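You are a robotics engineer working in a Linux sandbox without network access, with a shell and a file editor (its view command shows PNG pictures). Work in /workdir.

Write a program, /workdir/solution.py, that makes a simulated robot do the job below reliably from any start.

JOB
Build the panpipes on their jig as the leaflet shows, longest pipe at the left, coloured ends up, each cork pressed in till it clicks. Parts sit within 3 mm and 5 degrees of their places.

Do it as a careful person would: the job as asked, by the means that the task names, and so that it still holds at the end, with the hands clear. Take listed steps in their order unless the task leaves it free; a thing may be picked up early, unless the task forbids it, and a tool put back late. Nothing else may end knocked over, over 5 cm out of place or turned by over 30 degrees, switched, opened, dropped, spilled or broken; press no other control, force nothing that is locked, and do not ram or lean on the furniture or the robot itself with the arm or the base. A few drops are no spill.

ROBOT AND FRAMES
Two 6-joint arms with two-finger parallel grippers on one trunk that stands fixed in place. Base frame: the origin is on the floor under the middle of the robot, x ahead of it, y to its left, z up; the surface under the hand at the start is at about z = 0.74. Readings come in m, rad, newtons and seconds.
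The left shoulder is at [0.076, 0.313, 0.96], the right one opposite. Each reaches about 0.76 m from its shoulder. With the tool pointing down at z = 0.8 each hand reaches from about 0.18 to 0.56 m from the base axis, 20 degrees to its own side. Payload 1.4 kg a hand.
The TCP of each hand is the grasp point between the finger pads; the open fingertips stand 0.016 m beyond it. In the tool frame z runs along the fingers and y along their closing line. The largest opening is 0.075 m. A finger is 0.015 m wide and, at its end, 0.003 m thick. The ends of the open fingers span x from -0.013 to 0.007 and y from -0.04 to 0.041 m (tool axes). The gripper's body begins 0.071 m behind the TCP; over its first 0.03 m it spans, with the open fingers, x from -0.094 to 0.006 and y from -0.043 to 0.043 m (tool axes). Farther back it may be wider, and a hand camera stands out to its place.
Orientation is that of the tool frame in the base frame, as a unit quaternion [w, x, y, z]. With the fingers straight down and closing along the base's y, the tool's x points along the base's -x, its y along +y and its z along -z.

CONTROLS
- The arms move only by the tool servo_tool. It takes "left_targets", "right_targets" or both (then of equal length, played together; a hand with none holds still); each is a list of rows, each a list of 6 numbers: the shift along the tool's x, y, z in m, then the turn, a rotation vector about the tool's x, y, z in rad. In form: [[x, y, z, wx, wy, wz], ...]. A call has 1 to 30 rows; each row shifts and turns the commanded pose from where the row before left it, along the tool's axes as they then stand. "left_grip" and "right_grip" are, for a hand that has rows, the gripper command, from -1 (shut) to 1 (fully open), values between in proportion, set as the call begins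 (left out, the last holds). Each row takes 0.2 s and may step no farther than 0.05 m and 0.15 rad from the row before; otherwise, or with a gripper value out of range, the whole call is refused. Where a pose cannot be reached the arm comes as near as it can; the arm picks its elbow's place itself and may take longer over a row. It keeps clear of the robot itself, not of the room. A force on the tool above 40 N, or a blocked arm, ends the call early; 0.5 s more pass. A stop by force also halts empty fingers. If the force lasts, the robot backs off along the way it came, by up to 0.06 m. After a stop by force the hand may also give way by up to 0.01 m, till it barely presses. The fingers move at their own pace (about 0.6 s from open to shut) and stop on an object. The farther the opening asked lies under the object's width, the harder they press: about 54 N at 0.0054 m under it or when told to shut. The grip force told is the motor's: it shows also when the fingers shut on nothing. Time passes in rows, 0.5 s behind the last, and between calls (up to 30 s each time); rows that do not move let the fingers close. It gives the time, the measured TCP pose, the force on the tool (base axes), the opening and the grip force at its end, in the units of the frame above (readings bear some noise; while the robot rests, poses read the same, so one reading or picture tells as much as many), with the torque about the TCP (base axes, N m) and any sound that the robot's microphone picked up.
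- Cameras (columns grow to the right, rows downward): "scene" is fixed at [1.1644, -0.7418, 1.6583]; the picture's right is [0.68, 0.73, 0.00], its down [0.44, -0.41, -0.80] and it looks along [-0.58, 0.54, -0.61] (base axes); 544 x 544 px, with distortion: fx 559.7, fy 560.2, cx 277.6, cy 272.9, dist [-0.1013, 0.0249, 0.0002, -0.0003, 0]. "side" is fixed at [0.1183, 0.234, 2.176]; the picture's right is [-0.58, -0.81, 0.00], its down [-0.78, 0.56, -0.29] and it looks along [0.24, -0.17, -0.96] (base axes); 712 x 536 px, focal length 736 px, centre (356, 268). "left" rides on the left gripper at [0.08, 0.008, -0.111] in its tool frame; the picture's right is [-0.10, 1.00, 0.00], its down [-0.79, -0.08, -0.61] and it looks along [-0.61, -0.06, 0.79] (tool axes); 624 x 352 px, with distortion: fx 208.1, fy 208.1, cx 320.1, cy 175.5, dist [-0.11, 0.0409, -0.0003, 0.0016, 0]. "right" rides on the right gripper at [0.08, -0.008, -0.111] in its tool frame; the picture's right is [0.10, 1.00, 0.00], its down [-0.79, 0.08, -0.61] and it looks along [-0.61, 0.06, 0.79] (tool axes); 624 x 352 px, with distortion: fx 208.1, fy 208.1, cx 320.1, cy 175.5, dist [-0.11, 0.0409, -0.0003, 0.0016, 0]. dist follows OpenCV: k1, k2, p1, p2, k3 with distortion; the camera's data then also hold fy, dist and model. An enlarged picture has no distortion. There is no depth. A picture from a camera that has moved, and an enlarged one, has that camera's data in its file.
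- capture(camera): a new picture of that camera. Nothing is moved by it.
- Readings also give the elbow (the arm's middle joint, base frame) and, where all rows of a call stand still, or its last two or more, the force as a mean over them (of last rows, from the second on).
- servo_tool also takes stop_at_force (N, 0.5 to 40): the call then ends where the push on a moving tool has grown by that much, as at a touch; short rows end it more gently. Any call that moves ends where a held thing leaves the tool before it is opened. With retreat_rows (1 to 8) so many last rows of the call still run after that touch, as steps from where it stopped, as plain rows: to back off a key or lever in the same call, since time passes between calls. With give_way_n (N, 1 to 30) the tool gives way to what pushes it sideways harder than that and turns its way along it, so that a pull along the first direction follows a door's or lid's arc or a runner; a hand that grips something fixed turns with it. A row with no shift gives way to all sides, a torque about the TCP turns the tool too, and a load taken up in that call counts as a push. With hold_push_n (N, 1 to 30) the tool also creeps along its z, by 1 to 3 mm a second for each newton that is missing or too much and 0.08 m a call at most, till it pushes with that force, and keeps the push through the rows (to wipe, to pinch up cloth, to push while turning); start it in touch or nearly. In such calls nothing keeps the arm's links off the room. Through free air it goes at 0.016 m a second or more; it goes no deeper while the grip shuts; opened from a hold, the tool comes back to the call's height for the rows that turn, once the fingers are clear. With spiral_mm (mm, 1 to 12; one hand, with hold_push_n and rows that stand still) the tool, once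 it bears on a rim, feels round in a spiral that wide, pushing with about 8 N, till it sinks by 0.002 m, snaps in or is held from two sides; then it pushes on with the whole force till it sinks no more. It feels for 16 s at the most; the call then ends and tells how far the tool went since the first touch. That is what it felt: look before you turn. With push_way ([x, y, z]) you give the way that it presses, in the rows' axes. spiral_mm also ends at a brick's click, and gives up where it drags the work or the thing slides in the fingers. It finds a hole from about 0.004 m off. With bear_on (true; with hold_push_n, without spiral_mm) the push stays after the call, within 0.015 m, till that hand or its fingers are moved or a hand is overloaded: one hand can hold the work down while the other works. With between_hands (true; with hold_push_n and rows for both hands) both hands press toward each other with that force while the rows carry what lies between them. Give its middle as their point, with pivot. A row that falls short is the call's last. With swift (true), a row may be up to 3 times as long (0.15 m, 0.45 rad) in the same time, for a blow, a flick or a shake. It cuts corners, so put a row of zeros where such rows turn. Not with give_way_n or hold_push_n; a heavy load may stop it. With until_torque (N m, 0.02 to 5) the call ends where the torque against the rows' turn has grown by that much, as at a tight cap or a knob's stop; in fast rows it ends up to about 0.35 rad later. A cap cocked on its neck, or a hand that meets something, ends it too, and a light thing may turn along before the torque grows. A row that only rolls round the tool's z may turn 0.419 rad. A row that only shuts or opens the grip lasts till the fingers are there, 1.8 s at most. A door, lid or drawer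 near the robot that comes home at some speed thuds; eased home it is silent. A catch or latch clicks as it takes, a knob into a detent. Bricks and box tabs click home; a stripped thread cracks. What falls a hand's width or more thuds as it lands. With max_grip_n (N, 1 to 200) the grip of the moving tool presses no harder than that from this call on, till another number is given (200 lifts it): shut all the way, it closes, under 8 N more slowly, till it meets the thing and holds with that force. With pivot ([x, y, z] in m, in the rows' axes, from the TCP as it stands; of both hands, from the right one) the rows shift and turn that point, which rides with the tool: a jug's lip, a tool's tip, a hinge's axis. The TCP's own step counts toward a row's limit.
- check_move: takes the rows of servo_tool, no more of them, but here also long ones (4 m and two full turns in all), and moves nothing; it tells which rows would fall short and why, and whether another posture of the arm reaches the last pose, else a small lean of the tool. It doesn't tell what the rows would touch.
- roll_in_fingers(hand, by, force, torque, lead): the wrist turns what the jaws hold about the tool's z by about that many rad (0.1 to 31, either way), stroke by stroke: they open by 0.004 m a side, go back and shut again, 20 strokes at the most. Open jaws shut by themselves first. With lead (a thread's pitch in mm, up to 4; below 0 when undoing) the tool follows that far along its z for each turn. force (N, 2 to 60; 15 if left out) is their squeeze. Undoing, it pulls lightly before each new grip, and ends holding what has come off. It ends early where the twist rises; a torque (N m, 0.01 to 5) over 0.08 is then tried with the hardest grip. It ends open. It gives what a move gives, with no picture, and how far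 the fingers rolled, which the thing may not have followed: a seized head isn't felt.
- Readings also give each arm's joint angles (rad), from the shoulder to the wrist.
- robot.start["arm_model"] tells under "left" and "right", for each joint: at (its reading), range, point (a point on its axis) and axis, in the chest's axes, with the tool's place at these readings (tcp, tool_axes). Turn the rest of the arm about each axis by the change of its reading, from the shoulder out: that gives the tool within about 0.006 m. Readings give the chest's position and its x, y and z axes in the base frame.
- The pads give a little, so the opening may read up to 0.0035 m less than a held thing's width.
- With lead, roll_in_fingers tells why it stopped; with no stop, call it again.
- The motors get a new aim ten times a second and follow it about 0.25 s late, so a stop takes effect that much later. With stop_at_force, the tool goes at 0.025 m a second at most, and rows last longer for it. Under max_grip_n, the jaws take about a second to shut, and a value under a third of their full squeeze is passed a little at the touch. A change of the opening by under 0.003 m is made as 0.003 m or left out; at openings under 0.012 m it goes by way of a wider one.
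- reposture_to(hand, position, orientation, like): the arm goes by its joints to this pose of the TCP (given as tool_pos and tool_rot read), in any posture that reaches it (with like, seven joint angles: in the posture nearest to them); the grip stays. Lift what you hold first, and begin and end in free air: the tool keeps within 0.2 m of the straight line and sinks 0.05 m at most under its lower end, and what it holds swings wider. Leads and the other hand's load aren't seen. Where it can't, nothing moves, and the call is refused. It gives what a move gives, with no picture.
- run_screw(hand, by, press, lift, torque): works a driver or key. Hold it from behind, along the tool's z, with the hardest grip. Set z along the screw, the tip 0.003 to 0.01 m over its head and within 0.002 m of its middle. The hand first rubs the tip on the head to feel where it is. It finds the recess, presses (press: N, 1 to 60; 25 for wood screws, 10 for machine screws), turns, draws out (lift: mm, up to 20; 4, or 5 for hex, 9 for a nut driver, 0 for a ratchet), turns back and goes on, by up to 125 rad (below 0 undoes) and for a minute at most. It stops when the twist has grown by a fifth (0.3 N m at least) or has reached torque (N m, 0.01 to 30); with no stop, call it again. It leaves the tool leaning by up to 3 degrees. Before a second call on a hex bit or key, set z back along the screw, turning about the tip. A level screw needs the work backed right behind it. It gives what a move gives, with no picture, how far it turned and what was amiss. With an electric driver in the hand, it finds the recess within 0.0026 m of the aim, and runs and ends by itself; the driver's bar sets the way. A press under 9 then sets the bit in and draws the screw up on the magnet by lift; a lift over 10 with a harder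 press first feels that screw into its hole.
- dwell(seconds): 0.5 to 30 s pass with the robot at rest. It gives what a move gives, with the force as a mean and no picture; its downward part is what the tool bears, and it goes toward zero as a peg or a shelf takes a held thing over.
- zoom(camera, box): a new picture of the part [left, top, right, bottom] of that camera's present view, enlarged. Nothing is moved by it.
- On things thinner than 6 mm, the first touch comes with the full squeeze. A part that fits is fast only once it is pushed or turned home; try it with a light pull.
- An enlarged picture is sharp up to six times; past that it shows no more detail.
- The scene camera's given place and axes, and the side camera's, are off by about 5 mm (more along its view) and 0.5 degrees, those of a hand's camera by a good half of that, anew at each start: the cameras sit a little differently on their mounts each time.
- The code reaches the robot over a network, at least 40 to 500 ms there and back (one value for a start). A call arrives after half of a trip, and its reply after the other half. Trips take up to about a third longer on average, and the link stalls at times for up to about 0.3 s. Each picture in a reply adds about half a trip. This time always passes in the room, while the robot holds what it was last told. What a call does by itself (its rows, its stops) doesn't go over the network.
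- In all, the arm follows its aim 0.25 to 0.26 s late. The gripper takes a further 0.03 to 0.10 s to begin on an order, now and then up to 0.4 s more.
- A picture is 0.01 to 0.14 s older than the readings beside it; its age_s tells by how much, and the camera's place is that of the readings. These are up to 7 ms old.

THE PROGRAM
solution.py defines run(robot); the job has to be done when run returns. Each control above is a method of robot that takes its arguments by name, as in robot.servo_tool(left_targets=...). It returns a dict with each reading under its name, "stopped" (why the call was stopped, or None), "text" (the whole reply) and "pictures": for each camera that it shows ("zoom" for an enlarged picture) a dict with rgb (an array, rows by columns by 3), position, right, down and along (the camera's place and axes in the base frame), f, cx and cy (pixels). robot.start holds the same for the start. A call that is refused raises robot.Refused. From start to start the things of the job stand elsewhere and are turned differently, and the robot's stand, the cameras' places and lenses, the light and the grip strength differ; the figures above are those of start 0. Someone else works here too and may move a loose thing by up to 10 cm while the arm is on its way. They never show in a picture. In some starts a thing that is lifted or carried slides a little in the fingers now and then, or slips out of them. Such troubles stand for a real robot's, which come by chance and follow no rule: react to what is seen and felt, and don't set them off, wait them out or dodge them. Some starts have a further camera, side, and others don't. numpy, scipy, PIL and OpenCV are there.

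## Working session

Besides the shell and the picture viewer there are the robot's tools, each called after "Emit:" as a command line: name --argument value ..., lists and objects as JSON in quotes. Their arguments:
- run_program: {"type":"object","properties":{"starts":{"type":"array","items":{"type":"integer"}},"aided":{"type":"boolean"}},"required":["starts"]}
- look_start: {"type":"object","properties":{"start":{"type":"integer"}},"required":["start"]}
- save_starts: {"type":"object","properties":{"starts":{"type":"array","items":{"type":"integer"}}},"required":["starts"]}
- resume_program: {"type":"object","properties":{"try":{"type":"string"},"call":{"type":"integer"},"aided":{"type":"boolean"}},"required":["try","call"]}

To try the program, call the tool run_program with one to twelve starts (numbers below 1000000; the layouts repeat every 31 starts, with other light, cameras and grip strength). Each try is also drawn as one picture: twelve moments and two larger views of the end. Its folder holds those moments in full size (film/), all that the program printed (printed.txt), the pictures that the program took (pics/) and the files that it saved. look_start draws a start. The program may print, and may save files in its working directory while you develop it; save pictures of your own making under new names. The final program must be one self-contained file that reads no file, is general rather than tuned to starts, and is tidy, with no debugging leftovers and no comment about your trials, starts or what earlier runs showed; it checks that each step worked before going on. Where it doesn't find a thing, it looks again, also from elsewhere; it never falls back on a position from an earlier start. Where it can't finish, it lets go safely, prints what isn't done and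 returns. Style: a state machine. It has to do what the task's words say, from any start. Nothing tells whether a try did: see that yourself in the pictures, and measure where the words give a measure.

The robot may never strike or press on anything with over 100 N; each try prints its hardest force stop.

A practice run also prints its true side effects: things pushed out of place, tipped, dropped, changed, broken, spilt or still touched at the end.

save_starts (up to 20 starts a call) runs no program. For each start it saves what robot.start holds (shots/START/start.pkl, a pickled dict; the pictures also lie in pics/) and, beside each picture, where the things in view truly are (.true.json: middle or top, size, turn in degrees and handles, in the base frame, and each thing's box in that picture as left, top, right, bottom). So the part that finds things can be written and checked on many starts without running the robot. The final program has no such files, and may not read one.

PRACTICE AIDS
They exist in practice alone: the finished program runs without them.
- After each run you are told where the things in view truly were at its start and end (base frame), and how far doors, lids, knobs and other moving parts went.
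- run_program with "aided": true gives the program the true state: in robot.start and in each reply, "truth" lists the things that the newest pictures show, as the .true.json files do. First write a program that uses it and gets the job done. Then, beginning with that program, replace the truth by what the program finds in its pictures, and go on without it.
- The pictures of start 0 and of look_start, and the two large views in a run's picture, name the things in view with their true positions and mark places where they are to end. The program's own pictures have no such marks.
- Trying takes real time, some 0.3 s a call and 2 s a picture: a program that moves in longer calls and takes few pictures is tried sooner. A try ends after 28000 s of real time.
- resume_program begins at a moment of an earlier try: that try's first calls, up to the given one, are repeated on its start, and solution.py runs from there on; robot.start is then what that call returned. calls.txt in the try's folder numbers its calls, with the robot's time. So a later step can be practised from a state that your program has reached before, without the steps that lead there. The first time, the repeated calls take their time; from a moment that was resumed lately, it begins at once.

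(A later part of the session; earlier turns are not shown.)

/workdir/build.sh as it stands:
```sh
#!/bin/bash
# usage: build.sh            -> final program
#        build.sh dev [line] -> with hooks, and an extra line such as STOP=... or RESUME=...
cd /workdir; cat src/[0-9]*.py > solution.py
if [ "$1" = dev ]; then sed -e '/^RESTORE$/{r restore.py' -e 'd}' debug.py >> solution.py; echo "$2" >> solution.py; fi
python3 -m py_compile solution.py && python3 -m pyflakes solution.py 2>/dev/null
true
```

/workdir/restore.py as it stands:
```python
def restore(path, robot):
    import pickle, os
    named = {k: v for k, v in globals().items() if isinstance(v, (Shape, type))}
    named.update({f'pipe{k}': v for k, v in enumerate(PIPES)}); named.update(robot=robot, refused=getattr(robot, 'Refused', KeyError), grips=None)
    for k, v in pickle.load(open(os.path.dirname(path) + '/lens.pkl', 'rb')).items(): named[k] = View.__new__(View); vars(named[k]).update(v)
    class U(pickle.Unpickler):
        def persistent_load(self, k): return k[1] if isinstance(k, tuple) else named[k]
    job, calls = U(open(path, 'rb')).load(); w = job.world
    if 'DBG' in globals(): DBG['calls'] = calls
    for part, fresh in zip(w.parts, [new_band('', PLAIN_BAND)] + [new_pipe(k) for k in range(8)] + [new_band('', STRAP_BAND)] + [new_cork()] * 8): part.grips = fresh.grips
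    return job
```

```bash
cd /workdir && cat src/40_vision.py && ./build.sh dev 'STOP=lambda job: job.mishaps>=3'
```

```text
# ---------------------------------------------------------------- pictures and edge fitting

CLEAR_EDGE, ENOUGH_SEEN = 0.035, 15


class View:
    """A picture with its camera; blinds are the robot's own bodies (shape, pose in the camera's frame).

    A view with a frame takes its pose from what is believed about that frame.
    """

    def __init__(self, picture, frame=None, blinds=()):
        self.rgb = np.asarray(picture["rgb"])
        axes = np.array([picture["right"], picture["down"], picture["along"]], float).T
        self.pose = pose(Rotation.from_matrix(axes).as_matrix(), picture["position"])
        self.f, self.fy = picture["f"], picture.get("fy", picture["f"])
        self.centre = np.array([picture["cx"], picture["cy"]]) - 0.5
        self.lens = picture.get("dist")
        self.size = np.array(self.rgb.shape[1::-1])
        self.frame, self.blinds = frame, blinds
        self._cache = {}

    def update(self):
        self.pose = self.frame.pose
        return self

    def _cached(self, key, make):
        if key not in self._cache:
            self._cache[key] = make()
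        return self._cache[key]

    def to_pixels(self, local):
        """Pixels of points given in the camera's frame."""
        depth = np.maximum(local[..., 2], 1e-3)
        x, y = local[..., 0] / depth, local[..., 1] / depth
        if self.lens is not None:
            k1, k2, p1, p2, k3 = self.lens
            r2 = np.minimum(x * x + y * y, 4.0)
            gain = 1 + r2 * (k1 + r2 * (k2 + r2 * k3))
            x, y = (x * gain + 2 * p1 * x * y + p2 * (r2 + 2 * x * x),
                    y * gain + 2 * p2 * x * y + p1 * (r2 + 2 * y * y))
        return np.stack([x * self.f, y * self.fy], -1) + self.centre

    def project(self, points):
        return self.to_pixels(apply(inv(self.pose), points))

    def inside(self, pixels, border=3):
        return ((pixels > border) & (pixels < self.size - 1 - border)).all(-1)

    def covered(self, points, others=()):
        """Which points the robot or one of the other bodies hides."""
        eye = self.pose[:3, 3]
        return (hidden(points, eye, [(s, self.pose @ X) for s, X in self.blinds], 1.2 * MM)
                | hidden(points, eye, others, -0.2 * MM))

    def tinted(self, tint):
        """Per pixel: how strongly it has the tint."""
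        def make():
            logs = np.log(cv2.GaussianBlur(self.rgb.astype(np.float32), (0, 0), 0.8) + 12)
            return logs @ np.float32(tint)
        return self._cached(("tinted", tint), make)

    def stands_out(self, tint):
        """Per pixel, from 0 to 1: how far it stands out from the table by the tint."""
        def make():
            image = self.tinted(tint)
            return np.clip(image - ndimage.median_filter(image[::12, ::12], 17).repeat(12, 0).repeat(12, 1)
                           [:image.shape[0], :image.shape[1]] - 0.4, 0, 1)
        return self._cached(("stands out", tint), make)

    def gradients(self):
        """Gradients of brightness, yellowness and warmth, relative to the light round about."""
        def make():
            image = cv2.GaussianBlur(self.rgb.astype(np.float32), (0, 0), 0.6)
            light = cv2.GaussianBlur(image, (0, 0), 7) + 15
            mix = np.float32([[1 / 3, 1 / 3, 1 / 3], [-1.1, 2.2, -1.1], [0.6, 0, -0.6]])
            return [cv2.transform(cv2.Scharr(image, cv2.CV_32F, dx, 1 - dx) / (32 * light), mix) for dx in (1, 0)]
        return self._cached("gradients", make)

    def edge_strength(self, pixels, normals):
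        """How strongly an edge with the given normal shows at each pixel."""
        gx, gy = (sample(g, pixels) for g in self.gradients())
        nx, ny = normals[:, None, None, 0], normals[:, None, None, 1]
        across = ((gx * nx + gy * ny) ** 2).sum(-1)
        along = ((gx * ny - gy * nx) ** 2).sum(-1)
        return np.sqrt(across) * (across / (across + along + 1e-9)) ** 2

    def edge_maps(self, blur, tint):
        """How near each pixel is to a clear edge: 8 maps by its normal, then 16 for edges where the tint ends."""
        def spread_out(strength):
            disc = cv2.getStructuringElement(cv2.MORPH_ELLIPSE, (2 * blur + 1, 2 * blur + 1))
            near = cv2.GaussianBlur(cv2.dilate(strength, disc), (0, 0), 0.5 * blur + 0.3)
            return near - 0.7 * cv2.blur(near, (25, 25))

        def directed():
            gx, gy = (cv2.GaussianBlur(g, (0, 0), 0.6) for g in self.gradients())
            xx, xy, yy = (gx * gx).sum(-1), (gx * gy).sum(-1), (gy * gy).sum(-1)
            total = xx + yy + 1e-9
            clear = total / (total + CLEAR_EDGE ** 2)
            return [clear * ((c * c * xx + 2 * c * s * xy + s * s * yy) / total) ** 5 for c, s in COMPASS[:8]]

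        def make():
            plain = self._cached("directed", directed)
            maps = list(self._cached(("plain", blur), lambda: [spread_out(m) for m in plain]))
            if tint:
                image = cv2.GaussianBlur(self.tinted(tint), (0, 0), 0.8)
                fx, fy = (cv2.Scharr(image, cv2.CV_32F, dx, 1 - dx) / -9 for dx in (1, 0))
                maps += [spread_out(plain[k % 8] * np.clip(c * fx + s * fy, 0.15, 1)) for k, (c, s) in enumerate(COMPASS)]
            return np.array(maps)
        return self._cached(("maps", blur, tint), make)


COMPASS = np.float32([(np.cos(a), np.sin(a)) for a in np.arange(16) * np.pi / 8])


def sample(image, pixels):
    return cv2.remap(image, pixels.astype(np.float32), None, cv2.INTER_LINEAR, borderMode=cv2.BORDER_REPLICATE)


class Outline:
    """The visible edge samples of a shape in one view, with their pixel motion per step of its pose."""

    def __init__(self, view, shape, T, others=(), border=3, limit=900):
        eye = view.pose[:3, 3]
        points, tangents, outward, weights, keep = shape.outline(apply(inv(T), eye))
        keep = np.flatnonzero(keep & view.inside(view.project(apply(T, points)), border))
        keep = keep[np.linspace(0, len(keep) - 1, min(len(keep), limit)).astype(int)]
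        self.in_frame = float(weights[keep].sum())
        keep = keep[~hidden(apply(T, points[keep]), eye, [(shape, T)], -0.25 * MM)]
        keep = keep[~view.covered(apply(T, points[keep]), others)]
        self.view, self.tint, self.index, self.points = view, shape.tint, keep, points[keep]
        world = apply(T, self.points)
        self.pixels = view.project(world)
        moves = np.stack([view.project(world + 1e-5 * axis) - self.pixels for axis in T[:3, :3].T], -1) / 1e-5
        along, out = ((moves @ v[keep][..., None])[..., 0] for v in (tangents, outward))
        normals = unit(along[:, ::-1] * [1, -1])
        self.normals = normals * np.where((normals * out).sum(1) < 0, -1, 1)[:, None]
        scale = view.f / np.linalg.norm(world - eye, axis=1)
        self.weights = weights[keep] * np.minimum(1, 1.5 * np.linalg.norm(along, axis=1) / scale)
        self.moves = np.concatenate([moves, np.cross(self.points[:, None], moves)], -1)
        self.slopes = (self.normals[:, None] @ self.moves)[:, 0]
        self.rim = outward[keep].any(1)
        self.signed = self.rim & (shape.tint is not None)
        if self.signed.any():
            beside = apply(T, self.points + 0.7 * MM * outward[keep])
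            alike = [(shape, T)] + [(s, X) for s, X in others if s.tint == shape.tint]
            backed = hidden(beside + 0.2 * unit(beside - eye), eye, alike) & (shape.edges[keep, 13] != PAINTED)
            self.signed &= ~backed
            self.weights = self.weights * np.where(backed, 0.5, 1)

    def peaks(self, reach):
        """Offsets along each normal, and the strength of the edge crests found there."""
        offsets = np.arange(-reach - 2, reach + 2.1, 0.5)
        pixels = self.pixels[:, None] + offsets[:, None] * self.normals[:, None]
        tracks = [pixels + k * self.normals[:, None, ::-1] * [1, -1] for k in (-1.2, 0, 1.2)]
        strength = sum(self.view.edge_strength(track, self.normals) for track in tracks) / 3
        before, here, after = strength[:, 2:-6], strength[:, 4:-4], strength[:, 6:-2]
        crest = (here > strength[:, 3:-5]) & (here >= strength[:, 5:-3])
        fine = np.clip(0.5 * (before - after) / np.minimum(before - 2 * here + after, -1e-9), -0.5, 0.5)
        clear = crest * here ** 2 / (here ** 2 + CLEAR_EDGE ** 2)
        if self.tint:
            tint = sum(sample(self.view.tinted(self.tint), track) for track in tracks) / 3
            clear = clear * np.where(self.signed[:, None], np.clip(1.3 * (tint[:, :-8] - tint[:, 8:]), 0.15, 1), 1)
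        return offsets[4:-4] + fine, clear

    def rate(self, pixels, blur):
        """For trial positions (trials, samples, 2) of the samples: the weighted sum of their nearness to edges."""
        at = (pixels + 0.5).astype(int)
        compass = np.round(np.arctan2(self.normals[:, 1], self.normals[:, 0]) * 8 / np.pi).astype(int)
        x, y = (np.clip(at[..., k], 0, self.view.size[k] - 1) for k in (0, 1))
        near = self.view.edge_maps(blur, self.tint)[np.where(self.signed, 8 + compass % 16, compass % 8), y, x]
        return (near * (x == at[..., 0]) * (y == at[..., 1])) @ self.weights


class Fit:
    """A fitted pose, its covariance, the share of the outline found on edges, and how much was in view."""

    def __init__(self, T, cov, share=0.0, seen=0.0):
        self.pose, self.cov, self.share, self.seen = T, cov, share, seen
        self.merit = share * seen / (seen + 8)

    def reaches(self, share):
        return self.share >= share and self.seen >= ENOUGH_SEEN


def match_edges(offsets, strength, expected, width):
    """Soft choice among the crests on each normal: (offset, confidence)."""
    votes = strength * np.exp(-0.5 * ((offsets - expected[:, None]) / width) ** 2)
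    total = votes.sum(1)
    return (votes * offsets).sum(1) / (total + 1e-9), total / (total + 0.2)


def refine(shape, T, views, cov, others=(), anchor=None, widths=(2.5, 1.5, 0.9)):
    """Pull a shape's outline onto the nearest edges; cov is the uncertainty of the pose anchor.

    A seventh unknown lets the whole outline swell or shrink a little, as blur and shading make it do.
    """
    anchor = T if anchor is None else anchor
    stiffness = np.linalg.inv(linalg.block_diag(cov, 0.4 ** 2))
    for width in widths:
        outlines = [o for o in (Outline(v, shape, T, others) for v in views) if len(o.index)]
        if sum(len(o.index) for o in outlines) < 8:
            return Fit(anchor, cov)
        offsets, strength = (np.vstack(x) for x in zip(*[o.peaks(int(3 * width) + 1) for o in outlines]))
        slopes = np.vstack([np.c_[o.slopes, o.rim] for o in outlines])
        weights = np.concatenate([o.weights for o in outlines])
        trust = weights * min(0.5, 40 / weights.sum()) / (0.6 * width) ** 2
        drift, step = np.r_[to_step(inv(anchor) @ T), 0], np.zeros(7)
        for _ in range(8):
            found, sure = match_edges(offsets, strength, slopes @ step, width)
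            information = slopes.T @ (slopes * (trust * sure)[:, None]) + stiffness
            step = np.linalg.solve(information, slopes.T @ (trust * sure * found) - stiffness @ drift)
        T = T @ to_pose(step[:6])
    on_edge = (strength * np.exp(-0.5 * (offsets - (slopes @ step)[:, None]) ** 2)).max(1)
    share = float(weights @ np.minimum(1, on_edge * 1.5) / weights.sum())
    return Fit(T, np.linalg.inv(information)[:6, :6], share, float(weights.sum()))


def best_apart(places, values, count, apart):
    """Indices of the highest values whose places lie apart from each other."""
    chosen = []
    for k in np.argsort(-values)[:3000]:
        if not chosen or np.linalg.norm(places[chosen] - places[k], axis=1).min() > apart:
            chosen.append(k)
            if len(chosen) == count:
                break
    return np.array(chosen, int)


def search(shape, T, views, cov, others=(), tries=3):
    """Find a shape anywhere within the uncertainty cov of its pose T, then refine it."""
    rng = np.random.default_rng(0)
    outlines = [o for o in (Outline(v, shape, T, others, border=-25, limit=260) for v in views) if len(o.index)]
    if sum(len(o.index) for o in outlines) < 8:
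        return Fit(T, cov)
    root = np.linalg.cholesky(cov)
    motion = np.vstack([o.slopes for o in outlines]) @ root
    pixels, axes = np.linalg.eigh(motion.T @ motion / len(motion))
    pixels, root = np.sqrt(np.maximum(pixels, 1e-6)), root @ axes

    def score(samples, blur):
        steps = samples @ root.T
        total = sum(o.rate(o.pixels + np.tensordot(steps, o.moves, (1, 2)), blur) for o in outlines)
        return total / sum(o.weights.sum() for o in outlines) - 0.002 * (samples ** 2).sum(1)

    samples = rng.normal(size=(int(np.clip(np.prod(1 + pixels / 1.5) * 6, 100, 8000)), 6)) * 1.15
    samples[0] = 0
    samples = samples[best_apart(samples * pixels, score(samples, 3), min(24, len(samples) // 20), 3.0)]
    for blur, stride in ((3, 4.0), (3, 3.0), (3, 2.0), (1, 1.5), (1, 1.0), (1, 0.6)):
        moved = samples[:, None] + rng.normal(size=(len(samples), 60, 6)) * np.minimum(0.6, stride / pixels)
        moved[:, 0] = samples
        values = score(moved.reshape(-1, 6), blur).reshape(len(samples), -1)
        samples, values = moved[np.arange(len(samples)), values.argmax(1)], values.max(1)
    fits = [refine(shape, T @ to_pose(root @ samples[k]), views, cov, others, anchor=T)
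            for k in best_apart(samples * pixels, values, tries, 2.0)
            if values[k] >= values.max() - 0.2 * abs(values.max())]
    return max(fits, key=lambda fit: fit.share)


def sweep(shape, stances, views, region, step, count, others=(), tile=0.1):
    """The likeliest poses of a shape that rests in one of the stances, anywhere in a region (x0, x1, y0, y1)."""
    x, y = np.meshgrid(np.arange(region[0], region[1], step), np.arange(region[2], region[3], step))
    grid = np.c_[x.ravel(), y.ravel(), np.zeros(x.size)]
    tiles = np.floor((grid[:, :2] - grid[0, :2]) / tile) @ (1, 1000)
    core = shape.balls[np.linspace(0, len(shape.balls) - 1, min(len(shape.balls), 9)).astype(int), :3]
    shown = [unexplained(v, shape.tint, others) for v in views] if shape.tint else []
    found = []
    for stance in stances:
        colour = np.zeros(len(grid))
        for view, image in zip(views, shown):
            colour += sample(image, view.project(grid[:, None] + apply(stance, core))).mean(1) / len(views)
        likely = colour > max(0.2, np.sort(colour)[-min(len(colour), 150 * count)]) if shown else colour == 0
        for key in np.unique(tiles[likely]):
            index = np.flatnonzero(likely & (tiles == key))
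            middle = grid[index].mean(0)
            total, weight = 0.0, 1e-9
            for view in views:
                o = Outline(view, shape, shift(middle) @ stance, others, limit=110)
                total = total + o.rate(view.project(grid[index, None] + apply(stance, o.points)), 3)
                weight += o.weights.sum() + 0.15 * o.in_frame + 2
            values = total / weight + 0.2 * colour[index]
            found += [(values[k], shift(grid[index[k]]) @ stance) for k in np.argsort(-values)[:25]]
    if not found:
        return []
    poses = np.array([T for _, T in found])
    middles = apply(poses, (shape.low + shape.high)[None] / 2)[:, 0]
    return list(poses[best_apart(middles, np.array([value for value, _ in found]), count, 3 * step)])


def unexplained(view, tint, others):
    """Where the view shows the tint, apart from where the known bodies of that tint are."""
    image = view.stands_out(tint).copy()
    for shape, T in others:
        if shape.tint == tint or shape.tint is None and tint == YELLOW:
            for centre, half, radius in zip(shape.solids[:, :3], shape.solids[:, 3:6], shape.solids[:, 6]):
                if shape.tint or radius or shape is not BLOCK:
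                    corners = centre + (half + [radius, radius, 0]) * list(itertools.product((-1, 1), repeat=3))
                    pixels = np.clip(view.project(apply(T, corners)), -5000, 5000).astype(np.int32)
                    cv2.fillConvexPoly(image, cv2.convexHull(pixels), 0.0)
    return image
```

Emit:
run_program --starts '[1]'

```text
start 1: the program ran to its end; ended at 701 s after 415 calls; force stops 0; side effects: pp band blue is still touched; picture: runs/019_start1/film.png
truly, at the start (base frame, m): plain band middle [0.288, -0.011, 0.748], turned 68.0 degrees; strap band middle [0.596, 0.03, 0.748], turned 92.0 degrees; cane pipe middle [0.544, 0.25, 0.838], turned -87.0 degrees; cane pipe middle [0.547, 0.198, 0.829], turned -87.0 degrees; cane pipe middle [0.542, 0.302, 0.821], turned -87.0 degrees; cane pipe middle [0.49, 0.299, 0.81], turned -87.0 degrees; cane pipe middle [0.495, 0.195, 0.804], turned -87.0 degrees; cane pipe middle [0.44, 0.244, 0.797], turned -87.0 degrees; cane pipe middle [0.443, 0.192, 0.792], turned -87.0 degrees; cane pipe middle [0.438, 0.296, 0.788], turned -87.0 degrees; tuning cork middle [0.395, -0.163, 0.749], turned 5.0 degrees; tuning cork middle [0.394, -0.245, 0.749], turned -131.0 degrees; tuning cork middle [0.417, -0.336, 0.749], turned -88.0 degrees; tuning cork middle [0.501, -0.168, 0.749], turned 37.0 degrees; tuning cork middle [0.48, -0.343, 0.749], turned 33.0 degrees; tuning cork middle [0.608, -0.181, 0.749], turned -128.0 degrees
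truly, at the end (base frame, m): plain band middle [0.46, -0.021, 0.778], turned 90.0 degrees; strap band middle [0.596, 0.03, 0.748], turned 92.0 degrees; cane pipe middle [0.46, 0.053, 0.846], turned -169.0 degrees; cane pipe middle [0.46, 0.033, 0.837], turned -170.0 degrees; cane pipe middle [0.46, 0.011, 0.829], turned -120.0 degrees; cane pipe middle [0.46, -0.01, 0.819], turned -102.0 degrees; cane pipe middle [0.46, -0.031, 0.813], turned -85.0 degrees; cane pipe middle [0.46, -0.052, 0.805], turned -50.0 degrees; cane pipe middle [0.46, -0.073, 0.801], turned -61.0 degrees; cane pipe middle [0.46, -0.094, 0.796], turned -68.0 degrees; tuning cork middle [0.395, -0.163, 0.749], turned 5.0 degrees; tuning cork middle [0.394, -0.245, 0.749], turned -131.0 degrees; tuning cork middle [0.417, -0.336, 0.749], turned -88.0 degrees; tuning cork middle [0.501, -0.168, 0.749], turned 37.0 degrees; tuning cork middle [0.48, -0.343, 0.749], turned 33.0 degrees; tuning cork middle [0.608, -0.181, 0.749], turned -128.0 degrees
calls 415 real 772s cpu 52s open 9 clicked 0
222 insert: the pipe 5 sticks on its way down
354 insert: the pipe 8 sticks on its way down
374 insert: the pipe 8 sticks on its way down
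405 approach: the fingers have no room at the strap band
411 approach: the fingers have no room at the strap band
415 approach: the fingers have no room at the strap band
```

View /workdir/runs/019_start1/film.png

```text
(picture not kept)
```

```bash
cd /workdir/runs/019_start1 && wc log.txt && sed -n '/== approach/,$p' log.txt | head -130 | cut -c1-170
```

```text
  667  9573 48670 log.txt
== approach (call 11, 27s)
   #14 jig 0.93/340 [-9.1 -0.5 -11.6 -0.7 1.0 0.1] sd[0.6 0.4 0.4 0.2 0.2 0.2]
   #14 plain band 0.84/281 [2.5 -2.9 -3.5 -0.6 1.0 -0.3] sd[0.1 0.9 0.5 0.3 0.3 0.1]
     15 line  err [-0.3 -0.2  0.1] turn [0.35 0.02 0.27] F [-0.1 -0.7  1.1] gap 36
   #16 jig 0.95/237 [-0.5 -0.1 -0.2 0.1 0.2 -0.0] sd[0.5 0.3 0.3 0.2 0.2 0.2]
   #16 plain band 0.80/291 [0.2 -0.5 -1.0 -0.5 0.1 -0.1] sd[0.1 0.1 0.3 0.2 0.3 0.1]
     17 line  err [-0.3  0.2  0.1] turn [-0.    0.36  0.29] F [-0.4 -0.9  1.7] gap 36
== grasp (call 17, 39s)
     18 line  err [-0.3 -0.   0.9] turn [0.07 0.26 0.18] F [0.  0.4 0.8] gap 36
     21 line  err [-0.5 -0.1 -1.4] turn [-0.1   0.17  0.13] F [-1.3 -1.  -0.1] gap 26
     22 line  err [-0.5 -0.5 -1.2] turn [-0.19  0.15  0.05] F [-1.  -0.8 -1.8] gap 26
   #23 plain band 0.88/275 [1.2 0.5 0.9 0.5 -0.3 0.1] sd[0.1 0.1 0.2 0.1 0.4 0.1]
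== carry (call 23, 47s)
   #25 plain band 0.88/275 [0.1 0.1 -0.1 0.1 -0.1 0.0] sd[0.1 0.1 0.2 0.1 0.3 0.1]
   holding h89/t16 watcher at [218.4 -33.8 828.4]
== insert (call 26, 59s)
   #27 jig 0.90/371 [-0.6 1.8 3.5 0.4 0.0 0.1] sd[0.1 0.4 0.4 0.2 0.2 0.1]
   #27 plain band 0.90/272 [0.1 0.0 -0.1 0.1 0.0 -0.0] sd[0.1 0.1 0.2 0.1 0.3 0.1]
   #28 jig 0.86/496 [15.5 -5.3 -0.7 -0.3 0.9 -0.1] sd[0.2 0.1 0.1 0.1 0.2 0.2]
   #28 plain band 0.96/367 [-0.9 0.4 0.8 0.1 -0.5 -0.0] sd[0.3 0.1 0.1 0.1 0.2 0.2]
  gate 3: part vs seat [ 1.  -1.  32.5  1.9 -1.  31.8] turn [-0.22  0.14 -0.29]
     29 line h=9.4 err [-0.7 -1.   0.7] turn [-0.35  0.22 -0.03] F [0.5 0.4 0.2] gap 26
     30 line h=9.4 err [-0.  -0.6 -0.7] turn [-0.1  -0.2  -0.08] F [-1.3  0.5 -1.4] gap 26
   #31 jig 0.96/357 [0.2 0.1 1.1 0.1 0.1 -0.1] sd[0.1 0.2 0.2 0.1 0.1 0.1]
   #31 plain band 0.87/261 [0.2 -0.1 -0.1 -0.1 0.0 0.0] sd[0.1 0.1 0.2 0.1 0.2 0.1]
   #32 jig 0.90/384 [-0.1 -0.1 0.1 -0.0 0.0 0.1] sd[0.2 0.1 0.1 0.0 0.1 0.1]
   #32 plain band 0.96/355 [-0.4 0.4 0.5 -0.0 -0.1 0.0] sd[0.2 0.1 0.1 0.1 0.2 0.2]
  gate 3: part vs seat [-0.1 -0.9  8.3 -0.2 -0.9  7.8] turn [-0.17 -0.2   0.04]
     33 line h=5.9 err [ 0.1 -0.7  0.3] turn [-0.15 -0.2   0.02] F [-1.1 -1.8 -0.2] gap 26
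     34 line h=2.4 err [ 0.1 -0.7  1.4] turn [-0.15 -0.2   0.02] F [ 0.3 -0.7  1.3] gap 26
     35 line h=-0.6 err [-0.2 -0.2  0.7] turn [-0.31 -0.22  0.17] F [-2.9 -0.8  0.6] gap 26
   #36 jig 0.93/358 [0.1 -0.1 0.1 -0.0 0.0 0.0] sd[0.1 0.2 0.2 0.1 0.1 0.1]
   #36 plain band 0.80/256 [0.1 -0.1 -0.1 -0.1 0.1 0.0] sd[0.1 0.1 0.2 0.1 0.2 0.1]
   #37 jig 0.87/395 [-0.0 -0.0 0.0 -0.0 -0.0 0.0] sd[0.2 0.1 0.1 0.0 0.1 0.1]
   #37 plain band 0.94/316 [-0.4 0.3 0.5 -0.1 -0.2 -0.0] sd[0.2 0.1 0.1 0.1 0.2 0.2]
  gate 3: part vs seat [ 0.1 -0.3  0.7 -0.4 -0.3  0.1] turn [-0.21 -0.16  0.15]
== release (call 37, 74s)
   #41 jig 0.93/395 [0.1 -0.0 0.7 0.1 -0.0 0.0] sd[0.1 0.2 0.3 0.1 0.1 0.1]
   #41 plain band 0.84/265 [-0.1 -0.1 -0.7 -0.1 -0.1 0.3] sd[0.1 0.2 0.3 0.2 0.2 0.1]
   #42 jig 0.86/369 [-0.0 -0.0 -0.0 0.0 -0.0 0.0] sd[0.1 0.1 0.1 0.0 0.1 0.1]
   #42 plain band 0.86/336 [0.4 -0.2 -0.0 0.1 0.4 -0.0] sd[0.2 0.1 0.1 0.0 0.2 0.1]
   sits 0.5
== choose (call 42, 80s)
## pipe 4 at [503.2 285.9 810.5] cost 0.3 left w18 h2/t30 -> jig [465.7 -19.7 759.8] 
== approach (call 42, 80s)
   #45 pipe stand 0.90/543 [9.2 1.0 2.4 -0.1 -0.7 -0.5] sd[0.3 0.2 0.2 0.1 0.1 0.1]
   #45 pipe 4 0.94/124 [0.0 -0.0 -0.2 -0.0 -0.1 -0.0] sd[0.5 0.2 0.3 0.1 0.3 0.2]
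     46 line  err [-0.   0.4 -0.2] turn [0.1  0.36 0.12] F [ 0.1 -0.4  1.8] gap 27
   #47 pipe stand 0.89/560 [0.5 0.7 -0.4 -0.0 -0.0 -0.1] sd[0.2 0.2 0.2 0.1 0.1 0.1]
   #47 pipe 4 0.93/122 [0.2 -0.1 -0.1 -0.1 -0.1 -0.0] sd[0.4 0.1 0.2 0.1 0.2 0.2]
     48 line  err [-0.4 -0.2 -0.5] turn [0.15 0.13 0.22] F [-0.5 -0.4  1.3] gap 27
== grasp (call 48, 91s)
     49 line  err [-0.2 -0.2 -0. ] turn [0.14 0.13 0.26] F [-0.4 -0.1  1.6] gap 27
     52 line  err [ 0.   0.1 -2. ] turn [ 0.02 -0.05 -0.03] F [ 0.3  0.4 -1.6] gap 17
     53 line  err [ 0.3  0.1 -1. ] turn [-0.01 -0.12 -0.  ] F [ 0.5 -0.1 -1.3] gap 17
   #54 pipe 4 0.92/117 [2.4 0.9 0.6 0.2 -0.5 0.1] sd[0.3 0.1 0.3 0.1 0.2 0.9]
== carry (call 54, 101s)
   #56 pipe 4 0.91/118 [-0.1 0.0 -0.2 0.1 0.3 -0.1] sd[0.2 0.1 0.2 0.1 0.2 0.9]
   holding h-1/t29 watcher at [ 443.3 -239.3  839. ]
== insert (call 57, 113s)
   #58 jig 0.76/478 [5.0 -4.6 5.5 -0.9 -0.9 -0.2] sd[0.2 0.1 0.3 0.1 0.2 0.1]
   #58 pipe 4 0.93/118 [-0.3 0.0 -0.1 0.0 0.2 -0.0] sd[0.3 0.1 0.2 0.1 0.2 0.9]
   #59 jig 0.85/267 [-0.6 -1.9 -1.8 -0.5 0.5 0.0] sd[0.1 0.5 0.2 0.0 0.1 0.0]
   #59 pipe 4 0.66/34 [-2.2 0.1 1.4 0.1 -0.5 0.2] sd[0.1 0.6 0.1 0.2 0.2 0.9]
  gate 30: part vs seat [-5.9  2.8 41.4] turn [0.7  0.69 0.28]
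     60 line h=36.0 err [-2.  -0.2  0.8] turn [0.3  0.22 0.06] F [-0.3  0.4  1.2] gap 17
     61 line h=36.0 err [-2.1 -0.3 -1.5] turn [0.03 0.11 0.1 ] F [ 2.7 -1.8  0. ] gap 17
   #62 jig 0.80/364 [0.2 -0.4 1.1 -0.1 -0.1 -0.1] sd[0.2 0.1 0.2 0.1 0.2 0.1]
   #62 pipe 4 0.93/117 [0.2 -0.0 -0.0 -0.0 0.0 -0.0] sd[0.2 0.1 0.2 0.1 0.2 0.9]
   #63 jig 0.86/244 [0.1 -0.1 -0.0 -0.0 0.1 -0.0] sd[0.1 0.4 0.1 0.0 0.1 0.0]
   #63 pipe 4 0.71/38 [-0.4 0.1 0.7 0.0 0.0 -0.0] sd[0.1 0.5 0.1 0.2 0.2 0.9]
  gate 30: part vs seat [-2.5 -0.  34.2] turn [0.14 0.11 0.16]
     64 line h=32.5 err [-0.3 -0.1  0.3] turn [ 0.09 -0.12  0.27] F [ 0.6 -1.5  1.1] gap 17
     65 line h=29.0 err [ 0.1 -0.5  1.1] turn [-0.01 -0.23  0.17] F [ 0.7 -0.2  0.8] gap 17
     66 line h=26.0 err [-0.  -0.2  1.7] turn [ 0.1  -0.12  0.29] F [0.7 0.2 1.8] gap 17
   #67 jig 0.83/350 [0.1 0.2 0.2 0.1 -0.0 -0.0] sd[0.2 0.1 0.2 0.1 0.2 0.1]
   #67 pipe 4 0.89/118 [0.1 -0.1 -0.1 -0.0 -0.0 -0.0] sd[0.2 0.1 0.2 0.1 0.2 0.9]
   #68 jig 0.87/223 [0.1 -0.1 -0.0 -0.0 0.0 -0.0] sd[0.1 0.3 0.1 0.0 0.1 0.0]
   #68 pipe 4 0.90/42 [-0.4 0.2 0.6 0.1 0.1 -0.0] sd[0.1 0.4 0.1 0.2 0.1 0.9]
  gate 30: part vs seat [-0.4 -0.3 28. ] turn [ 0.06 -0.11  0.31]
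     69 line h=18.0 err [ 0.6 -0.4 -0.9] turn [ 0.02 -0.37 -0.07] F [ 2.4 -1.7  1.6] gap 17
     70 line h=7.2 err [ 0.8 -0.6  0.9] turn [-0.09 -0.49 -0.19] F [-1.4  0.6  0.7] gap 17
     71 line h=-1.2 err [ 0.8 -0.6  1.5] turn [-0.13 -0.49 -0.11] F [ 1.9 -2.5  4.6] gap 17
== release (call 71, 133s)
   #75 jig 0.83/415 [0.8 -1.3 1.2 -0.2 -0.3 -0.2] sd[0.1 0.1 0.2 0.1 0.1 0.1]
   #75 pipe 4 0.93/138 [0.6 0.0 -0.0 -0.0 -0.1 -0.0] sd[0.2 0.1 0.2 0.1 0.1 0.2]
   #76 jig 0.87/223 [0.1 0.0 -0.0 0.0 -0.0 0.0] sd[0.1 0.3 0.1 0.0 0.1 0.0]
   #76 pipe 4 0.81/72 [-0.3 0.1 0.2 0.0 -0.1 0.0] sd[0.1 0.3 0.1 0.2 0.1 0.2]
   sits 0.3
== choose (call 76, 138s)
## pipe 3 at [555.9 289.4 820.7] cost 0.3 left w18 h111/t30 -> jig [465.7   2.6 759.9] 
== approach (call 76, 138s)
   #79 pipe stand 0.73/68 [1.5 -1.2 -1.9 0.5 -0.3 -0.1] sd[0.2 0.1 0.5 0.1 0.1 0.1]
   #79 pipe 3 0.89/77 [0.4 0.3 -0.7 0.1 -0.1 0.0] sd[0.2 0.2 0.5 0.1 0.1 0.2]
     80 line  err [-0.3  0.7  2.5] turn [ 0.03 -0.39 -0.  ] F [-0.1  0.1  0.2] gap 27
     81 line  err [-0.4  0.5  0.6] turn [ 0.06 -0.28  0.08] F [-0.9  0.1  0.7] gap 27
   #82 pipe stand 0.70/75 [1.3 0.1 -1.4 0.2 -0.4 -0.1] sd[0.2 0.1 0.4 0.1 0.1 0.1]
   #82 pipe 3 0.89/79 [0.4 0.7 -0.6 0.3 -0.2 0.1] sd[0.2 0.2 0.4 0.1 0.1 0.2]
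     83 line  err [-0.9 -0.3 -0.4] turn [-0.24  0.09  0.06] F [0.2 0.3 0.2] gap 27
== grasp (call 83, 151s)
     84 line  err [-0.1 -0.3 -0.5] turn [-0.3   0.17 -0.01] F [ 0.  -0.1  1. ] gap 27
     87 line  err [ 0.3 -0.2 -2.6] turn [-0.06 -0.01  0.08] F [ 0.8  0.3 -2.2] gap 16
     88 line  err [ 0.4 -0.4 -0.7] turn [ 0.   -0.09  0.09] F [ 0.7 -0.3 -0.8] gap 16
   #89 pipe 3 0.76/61 [-1.7 -3.6 -0.7 -1.1 0.6 0.0] sd[0.4 0.1 0.4 0.1 0.2 0.8]
== carry (call 89, 163s)
   #91 pipe 3 0.92/61 [0.5 0.1 -0.6 0.0 -0.2 -0.1] sd[0.4 0.1 0.4 0.0 0.2 1.2]
   holding h79/t30 watcher at [307.6  69.5 850.8]
== insert (call 92, 180s)
   #93 jig 0.87/123 [-4.1 -5.9 1.7 -0.8 0.3 -0.4] sd[0.1 0.2 0.6 0.2 0.2 0.1]
   #93 pipe 4 0.95/83 [-0.2 -0.4 0.7 -0.5 0.8 -0.0] sd[0.1 0.1 0.5 0.1 0.1 0.2]
   #93 pipe 3 0.91/57 [0.1 0.0 -0.1 0.0 -0.0 0.1] sd[0.3 0.1 0.3 0.1 0.1 1.1]
   #94 jig 0.90/174 [1.3 1.4 1.0 0.5 -0.3 -0.3] sd[0.2 0.1 0.1 0.1 0.2 0.1]
   #94 pipe 4 0.99/55 [0.3 0.0 0.3 -0.0 -0.1 -0.0] sd[0.3 0.2 0.2 0.1 0.2 0.2]
   #94 pipe 3 1.00/49 [0.2 -0.2 2.4 0.1 -0.0 -0.0] sd[0.4 0.1 0.1 0.1 0.3 1.1]
  gate 30: part vs seat [ 5.2  4.3 45.2] turn [ 0.8  -1.44  0.34]
     95 line h=36.0 err [-0.4  1.   0.4] turn [ 0.16 -0.    0.26] F [ 0.1 -0.2  1.3] gap 16
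     96 line h=36.0 err [ 0.  -0.4  0.1] turn [ 0.12 -0.06  0.12] F [-4.1 -0.3 -0.4] gap 16
   #97 jig 0.94/110 [-0.8 -0.6 0.5 0.0 -0.1 -0.2] sd[0.1 0.1 0.4 0.1 0.1 0.0]
   #97 pipe 4 0.92/83 [-0.2 -0.1 0.3 -0.1 0.3 0.0] sd[0.1 0.1 0.4 0.1 0.1 0.2]
   #97 pipe 3 0.86/61 [-0.1 0.0 -0.1 0.0 0.0 -0.1] sd[0.3 0.1 0.2 0.1 0.1 1.0]
   #98 jig 0.93/173 [-0.0 -0.0 -0.3 -0.0 0.0 -0.1] sd[0.2 0.1 0.1 0.1 0.2 0.1]
   #98 pipe 4 0.98/55 [0.1 0.0 0.1 -0.0 -0.0 -0.0] sd[0.2 0.1 0.1 0.1 0.2 0.2]
   #98 pipe 3 1.00/51 [0.2 -0.1 0.5 0.0 -0.1 -0.0] sd[0.4 0.1 0.1 0.1 0.2 1.0]
  gate 30: part vs seat [ 0.7  0.1 36. ] turn [ 0.14 -0.1   0.16]
     99 line h=32.5 err [0.  0.2 0.3] turn [0.24 0.19 0.19] F [-1.6  0.2 -0.5] gap 16
     100 line h=29.0 err [-0.9  0.2  0.5] turn [0.26 0.4  0.18] F [-0.1 -0.3  0.5] gap 16
     101 line h=26.0 err [-0.1  0.1  1.2] turn [0.23 0.25 0.19] F [0.6 0.4 1.3] gap 16
   #102 jig 0.94/105 [0.0 -0.2 0.4 0.0 -0.1 -0.0] sd[0.1 0.1 0.4 0.1 0.1 0.0]
   #102 pipe 4 0.96/83 [-0.2 -0.0 0.1 -0.0 0.3 0.0] sd[0.1 0.1 0.3 0.1 0.1 0.2]
   #102 pipe 3 0.86/61 [-0.3 0.1 -0.9 0.0 0.1 -0.2] sd[0.4 0.1 0.5 0.1 0.2 1.1]
```

```bash
cd /workdir/runs/019_start1 && grep -n -E "^##|MISHAP|sits|BAD|holding|TEXT" log.txt | cut -c1-150; echo; awk '/== insert \(call 20/,/== release/' log.txt | grep -v "^   #" | cut -c1-150
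```

```text
38:## plain band at [294.3  -9.1 748. ] cost 0.1 right w27 h67/t15 -> jig [465.1 -19.3 778. ] 
53:   holding h89/t16 watcher at [218.4 -33.8 828.4]
80:   sits 0.5
82:## pipe 4 at [503.2 285.9 810.5] cost 0.3 left w18 h2/t30 -> jig [465.7 -19.7 759.8] 
97:   holding h-1/t29 watcher at [ 443.3 -239.3  839. ]
127:   sits 0.3
129:## pipe 3 at [555.9 289.4 820.7] cost 0.3 left w18 h111/t30 -> jig [465.7   2.6 759.9] 
145:   holding h79/t30 watcher at [307.6  69.5 850.8]
183:   sits 0.8
185:## pipe 2 at [558.5 185.5 828.7] cost 0.3 left w18 h1/t30 -> jig [465.9  23.4 759.8] 
200:   holding h-81/t31 watcher at [348.7 -98.7 863.7]
238:   sits 1.4
240:## pipe 1 at [556.8 238.  837.7] cost 0.3 left w18 h2/t30 -> jig [465.8  44.6 759.8] 
257:   holding h-81/t30 watcher at [ 343.1 -100.6  852.1]
294:   sits 2.0
296:## pipe 5 at [505.6 185.2 804.2] cost 0.6 right w18 h32/t52 -> jig [463.6 -38.8 759.9] 
314:   holding h69/t51 watcher at [262.5  75.3 852.8]
321:   #202 pipe 5 0.04/28 BAD [-0.2 -0.1 0.4 -0.0 0.1 0.0] sd[0.3 0.5 0.2 0.3 0.4 1.0]
330:   #206 pipe 5 0.18/37 BAD [0.8 0.5 -0.4 0.0 -0.1 0.1] sd[0.2 0.4 0.2 0.3 0.3 1.0]
341:   #212 pipe 5 0.08/48 BAD [-0.3 -0.2 0.4 -0.0 0.1 0.0] sd[0.2 0.4 0.2 0.2 0.3 1.0]
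349:   #215 pipe 5 0.17/37 BAD [1.0 0.6 -0.5 0.0 -0.0 0.1] sd[0.2 0.4 0.2 0.2 0.3 1.0]
360:   #221 pipe 5 0.39/31 BAD [2.5 1.8 -2.4 0.0 0.1 0.2] sd[0.2 0.4 0.1 0.2 0.2 1.0]
363:!! MISHAP the pipe 5 sticks on its way down
367:   holding h29/t52 watcher at [317.6 133.3 838.9]
405:   sits 0.3
407:## pipe 6 at [451.1 235.1 796.8] cost 0.6 right w18 h32/t52 -> jig [463.  -60.5 759.8] 
422:   holding h69/t51 watcher at [280.3  73.1 835.9]
445:   #277 pipe 5 0.58/12 BAD [-0.1 0.0 0.0 -0.0 -0.1 0.0] sd[0.3 0.5 0.3 0.2 0.2 0.2]
461:   sits 0.6
463:## pipe 7 at [452.2 182.8 792.3] cost 0.5 right w18 h52/t37 -> jig [462.4 -81.8 759.8] 
478:   holding h79/t36 watcher at [271.   31.2 861.3]
516:   sits 0.5
518:## pipe 8 at [449.6 286.1 788.3] cost 0.7 right w18 h42/t60 -> jig [ 461.9 -103.7  759.8] 
537:   holding h69/t60 watcher at [255.8   0.2 850.8]
540:   #342 pipe 7 0.45/23 BAD [-0.1 0.1 -0.1 0.0 -0.0 0.0] sd[0.3 0.6 0.3 0.3 0.2 0.2]
544:   #343 pipe 8 0.07/23 BAD [0.6 0.4 -0.4 -0.0 0.1 0.0] sd[0.3 0.4 0.2 0.4 0.4 1.2]
553:   #347 pipe 8 0.24/31 BAD [0.7 0.7 -0.2 0.1 -0.1 0.1] sd[0.2 0.3 0.2 0.3 0.3 1.2]
560:   #352 pipe 7 0.68/15 BAD [-0.3 0.1 -0.1 0.0 -0.1 0.0] sd[0.3 0.4 0.2 0.2 0.2 0.2]
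564:   #353 pipe 8 0.45/39 BAD [1.1 1.2 -1.0 0.0 0.0 0.1] sd[0.2 0.3 0.1 0.3 0.3 1.2]
567:!! MISHAP the pipe 8 sticks on its way down
571:   holding h58/t54 watcher at [267.3  32.1 859. ]
578:   #364 pipe 8 0.14/62 BAD [1.0 0.8 -1.3 -1.2 1.3 0.2] sd[0.3 0.3 0.1 0.3 0.3 1.5]
587:   #368 pipe 8 0.16/61 BAD [0.5 0.7 -0.0 -0.2 0.4 0.1] sd[0.2 0.3 0.1 0.3 0.3 1.5]
597:   #373 pipe 8 0.22/74 BAD [0.3 0.6 -0.8 -0.1 0.2 0.0] sd[0.2 0.2 0.1 0.3 0.3 1.5]
600:!! MISHAP the pipe 8 sticks on its way down
604:   holding h59/t59 watcher at [299.2  42.2 859.8]
642:   sits 0.4
644:## strap band at [600.6  14.4 748. ] cost inf left w27 h91/t45 -> jig [464.  -31.2 809.6] 
646:   #405 jig 0.37/90 BAD [0.3 -2.0 -0.5 0.3 -0.1 0.1] sd[0.4 0.3 0.7 0.2 0.2 0.1]
648:!! MISHAP the fingers have no room at the strap band
654:## strap band at [600.3  16.1 747.9] cost inf left w27 h91/t45 -> jig [463.6 -30.  809.6] 
656:   #411 jig 0.44/122 BAD [-0.5 -3.1 -2.0 -0.1 -0.3 0.1] sd[0.4 0.2 0.5 0.2 0.2 0.2]
658:!! MISHAP the fingers have no room at the strap band
662:## strap band at [599.7  16.8 747.9] cost inf left w27 h91/t45 -> jig [463.3 -29.2 809.6] 
664:   #415 jig 0.45/76 BAD [-0.4 -0.9 -0.1 0.0 -0.1 0.3] sd[0.4 0.4 0.7 0.2 0.2 0.1]
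666:!! MISHAP the fingers have no room at the strap band

== insert (call 200, 370s)
  gate 30: part vs seat [-2.   3.9 39.2] turn [-0.79  0.66 -0.12]
     203 line h=36.0 err [-1.5 -0.9 -0.8] turn [-0.29  0.32  0.26] F [ 2.6  0.7 -0.2] gap 16
     204 line h=36.0 err [ 0.2 -0.4 -0.5] turn [-0.06 -0.09  0.01] F [ 1.3  0.9 -0.7] gap 16
  gate 30: part vs seat [-0.5  0.3 35.4] turn [-0.21  0.11  0.19]
     207 line h=32.5 err [0.7 0.8 1.3] turn [-0.01 -0.46  0.24] F [0.6 0.5 0.9] gap 16
     208 line h=32.5 err [-0.8 -0.1 -0.3] turn [-0.07 -0.19  0.38] F [ 1.5  1.8 -0.1] gap 16
     209 line h=29.0 err [ 1.1 -0.1  2. ] turn [-0.02 -0.16  0.3 ] F [-1.9 -0.7 -0.6] gap 16
     210 line h=26.0 err [-0.1 -0.4  1.7] turn [-0.02  0.02  0.23] F [ 1.  -0.7  0.1] gap 16
  gate 30: part vs seat [ 0.2 -0.3 28.2] turn [-0.04 -0.09  0.38]
     213 line h=36.0 err [ 0.6 -0.1 -0.4] turn [ 0.   -0.07  0.27] F [ 0.1 -0.5 -1.5] gap 16
  gate 30: part vs seat [ 0.3 -0.3 35.3] turn [-0.02  0.01  0.25]
     216 line h=32.5 err [0.3 0.5 1.3] turn [ 0.23 -0.16  0.29] F [ 0.9 -0.2  0. ] gap 16
     217 line h=32.5 err [0.3 1.  1.4] turn [ 0.22 -0.23  0.29] F [1.5 0.  0.5] gap 16
     218 line h=29.0 err [-0.6 -0.2  0.3] turn [0.02 0.06 0.23] F [0.7 0.9 0.3] gap 16
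     219 line h=26.0 err [-1.1  0.2  1.1] turn [ 0.18 -0.09  0.35] F [ 0.7 -0.1  0.4] gap 16
  gate 30: part vs seat [-0.4 -0.  27.5] turn [ 0.12 -0.18  0.38]
     222 line h=17.5 err [3.4 6.1 7.3] turn [ 1.41 -0.69  0.41] F [-2.1 -0.7  6.6] gap 16
!! MISHAP the pipe 5 sticks on its way down
== recover (call 222, 401s)
== carry (call 228, 416s)
   holding h29/t52 watcher at [317.6 133.3 838.9]
== insert (call 232, 439s)
  gate 30: part vs seat [-11.4  -6.4  50.3] turn [-1.49  2.62 -0.49]
     235 line h=36.0 err [-0.5  0.8  1.5] turn [ 0.17  0.24 -0.43] F [-1.8 -0.1  1. ] gap 16
     236 line h=36.0 err [-0.3 -0.2 -0.5] turn [-0.1   0.02 -0.2 ] F [0.6 0.7 0.1] gap 16
  gate 30: part vs seat [-0.7  0.1 35.6] turn [-0.2   0.01 -0.26]
     239 line h=32.5 err [ 0.  -0.5  0.7] turn [ 0.06 -0.08 -0.26] F [-0.3 -0.4  0.9] gap 16
     240 line h=29.0 err [ 0.1 -0.4  0.1] turn [ 0.1  -0.06 -0.33] F [ 0.2 -0.1  0.4] gap 16
     241 line h=26.0 err [ 0.2 -0.2  0.3] turn [ 0.1  -0.05 -0.27] F [-0.9 -0.9  1.6] gap 16
  gate 30: part vs seat [ 0.  -0.  26.6] turn [ 0.04  0.02 -0.26]
     244 line h=16.6 err [-0.2  0.   0.9] turn [ 0.05  0.03 -0.14] F [ 0.2 -0.1  1.8] gap 16
     245 line h=7.5 err [0.5 0.2 0.2] turn [ 0.13 -0.04 -0.27] F [-0.6 -0.5  1. ] gap 16
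     246 line h=-1.2 err [-0.2  0.3  1.1] turn [ 0.25 -0.05 -0.13] F [ 0.4 -0.1  1.5] gap 16
== release (call 246, 463s)
```

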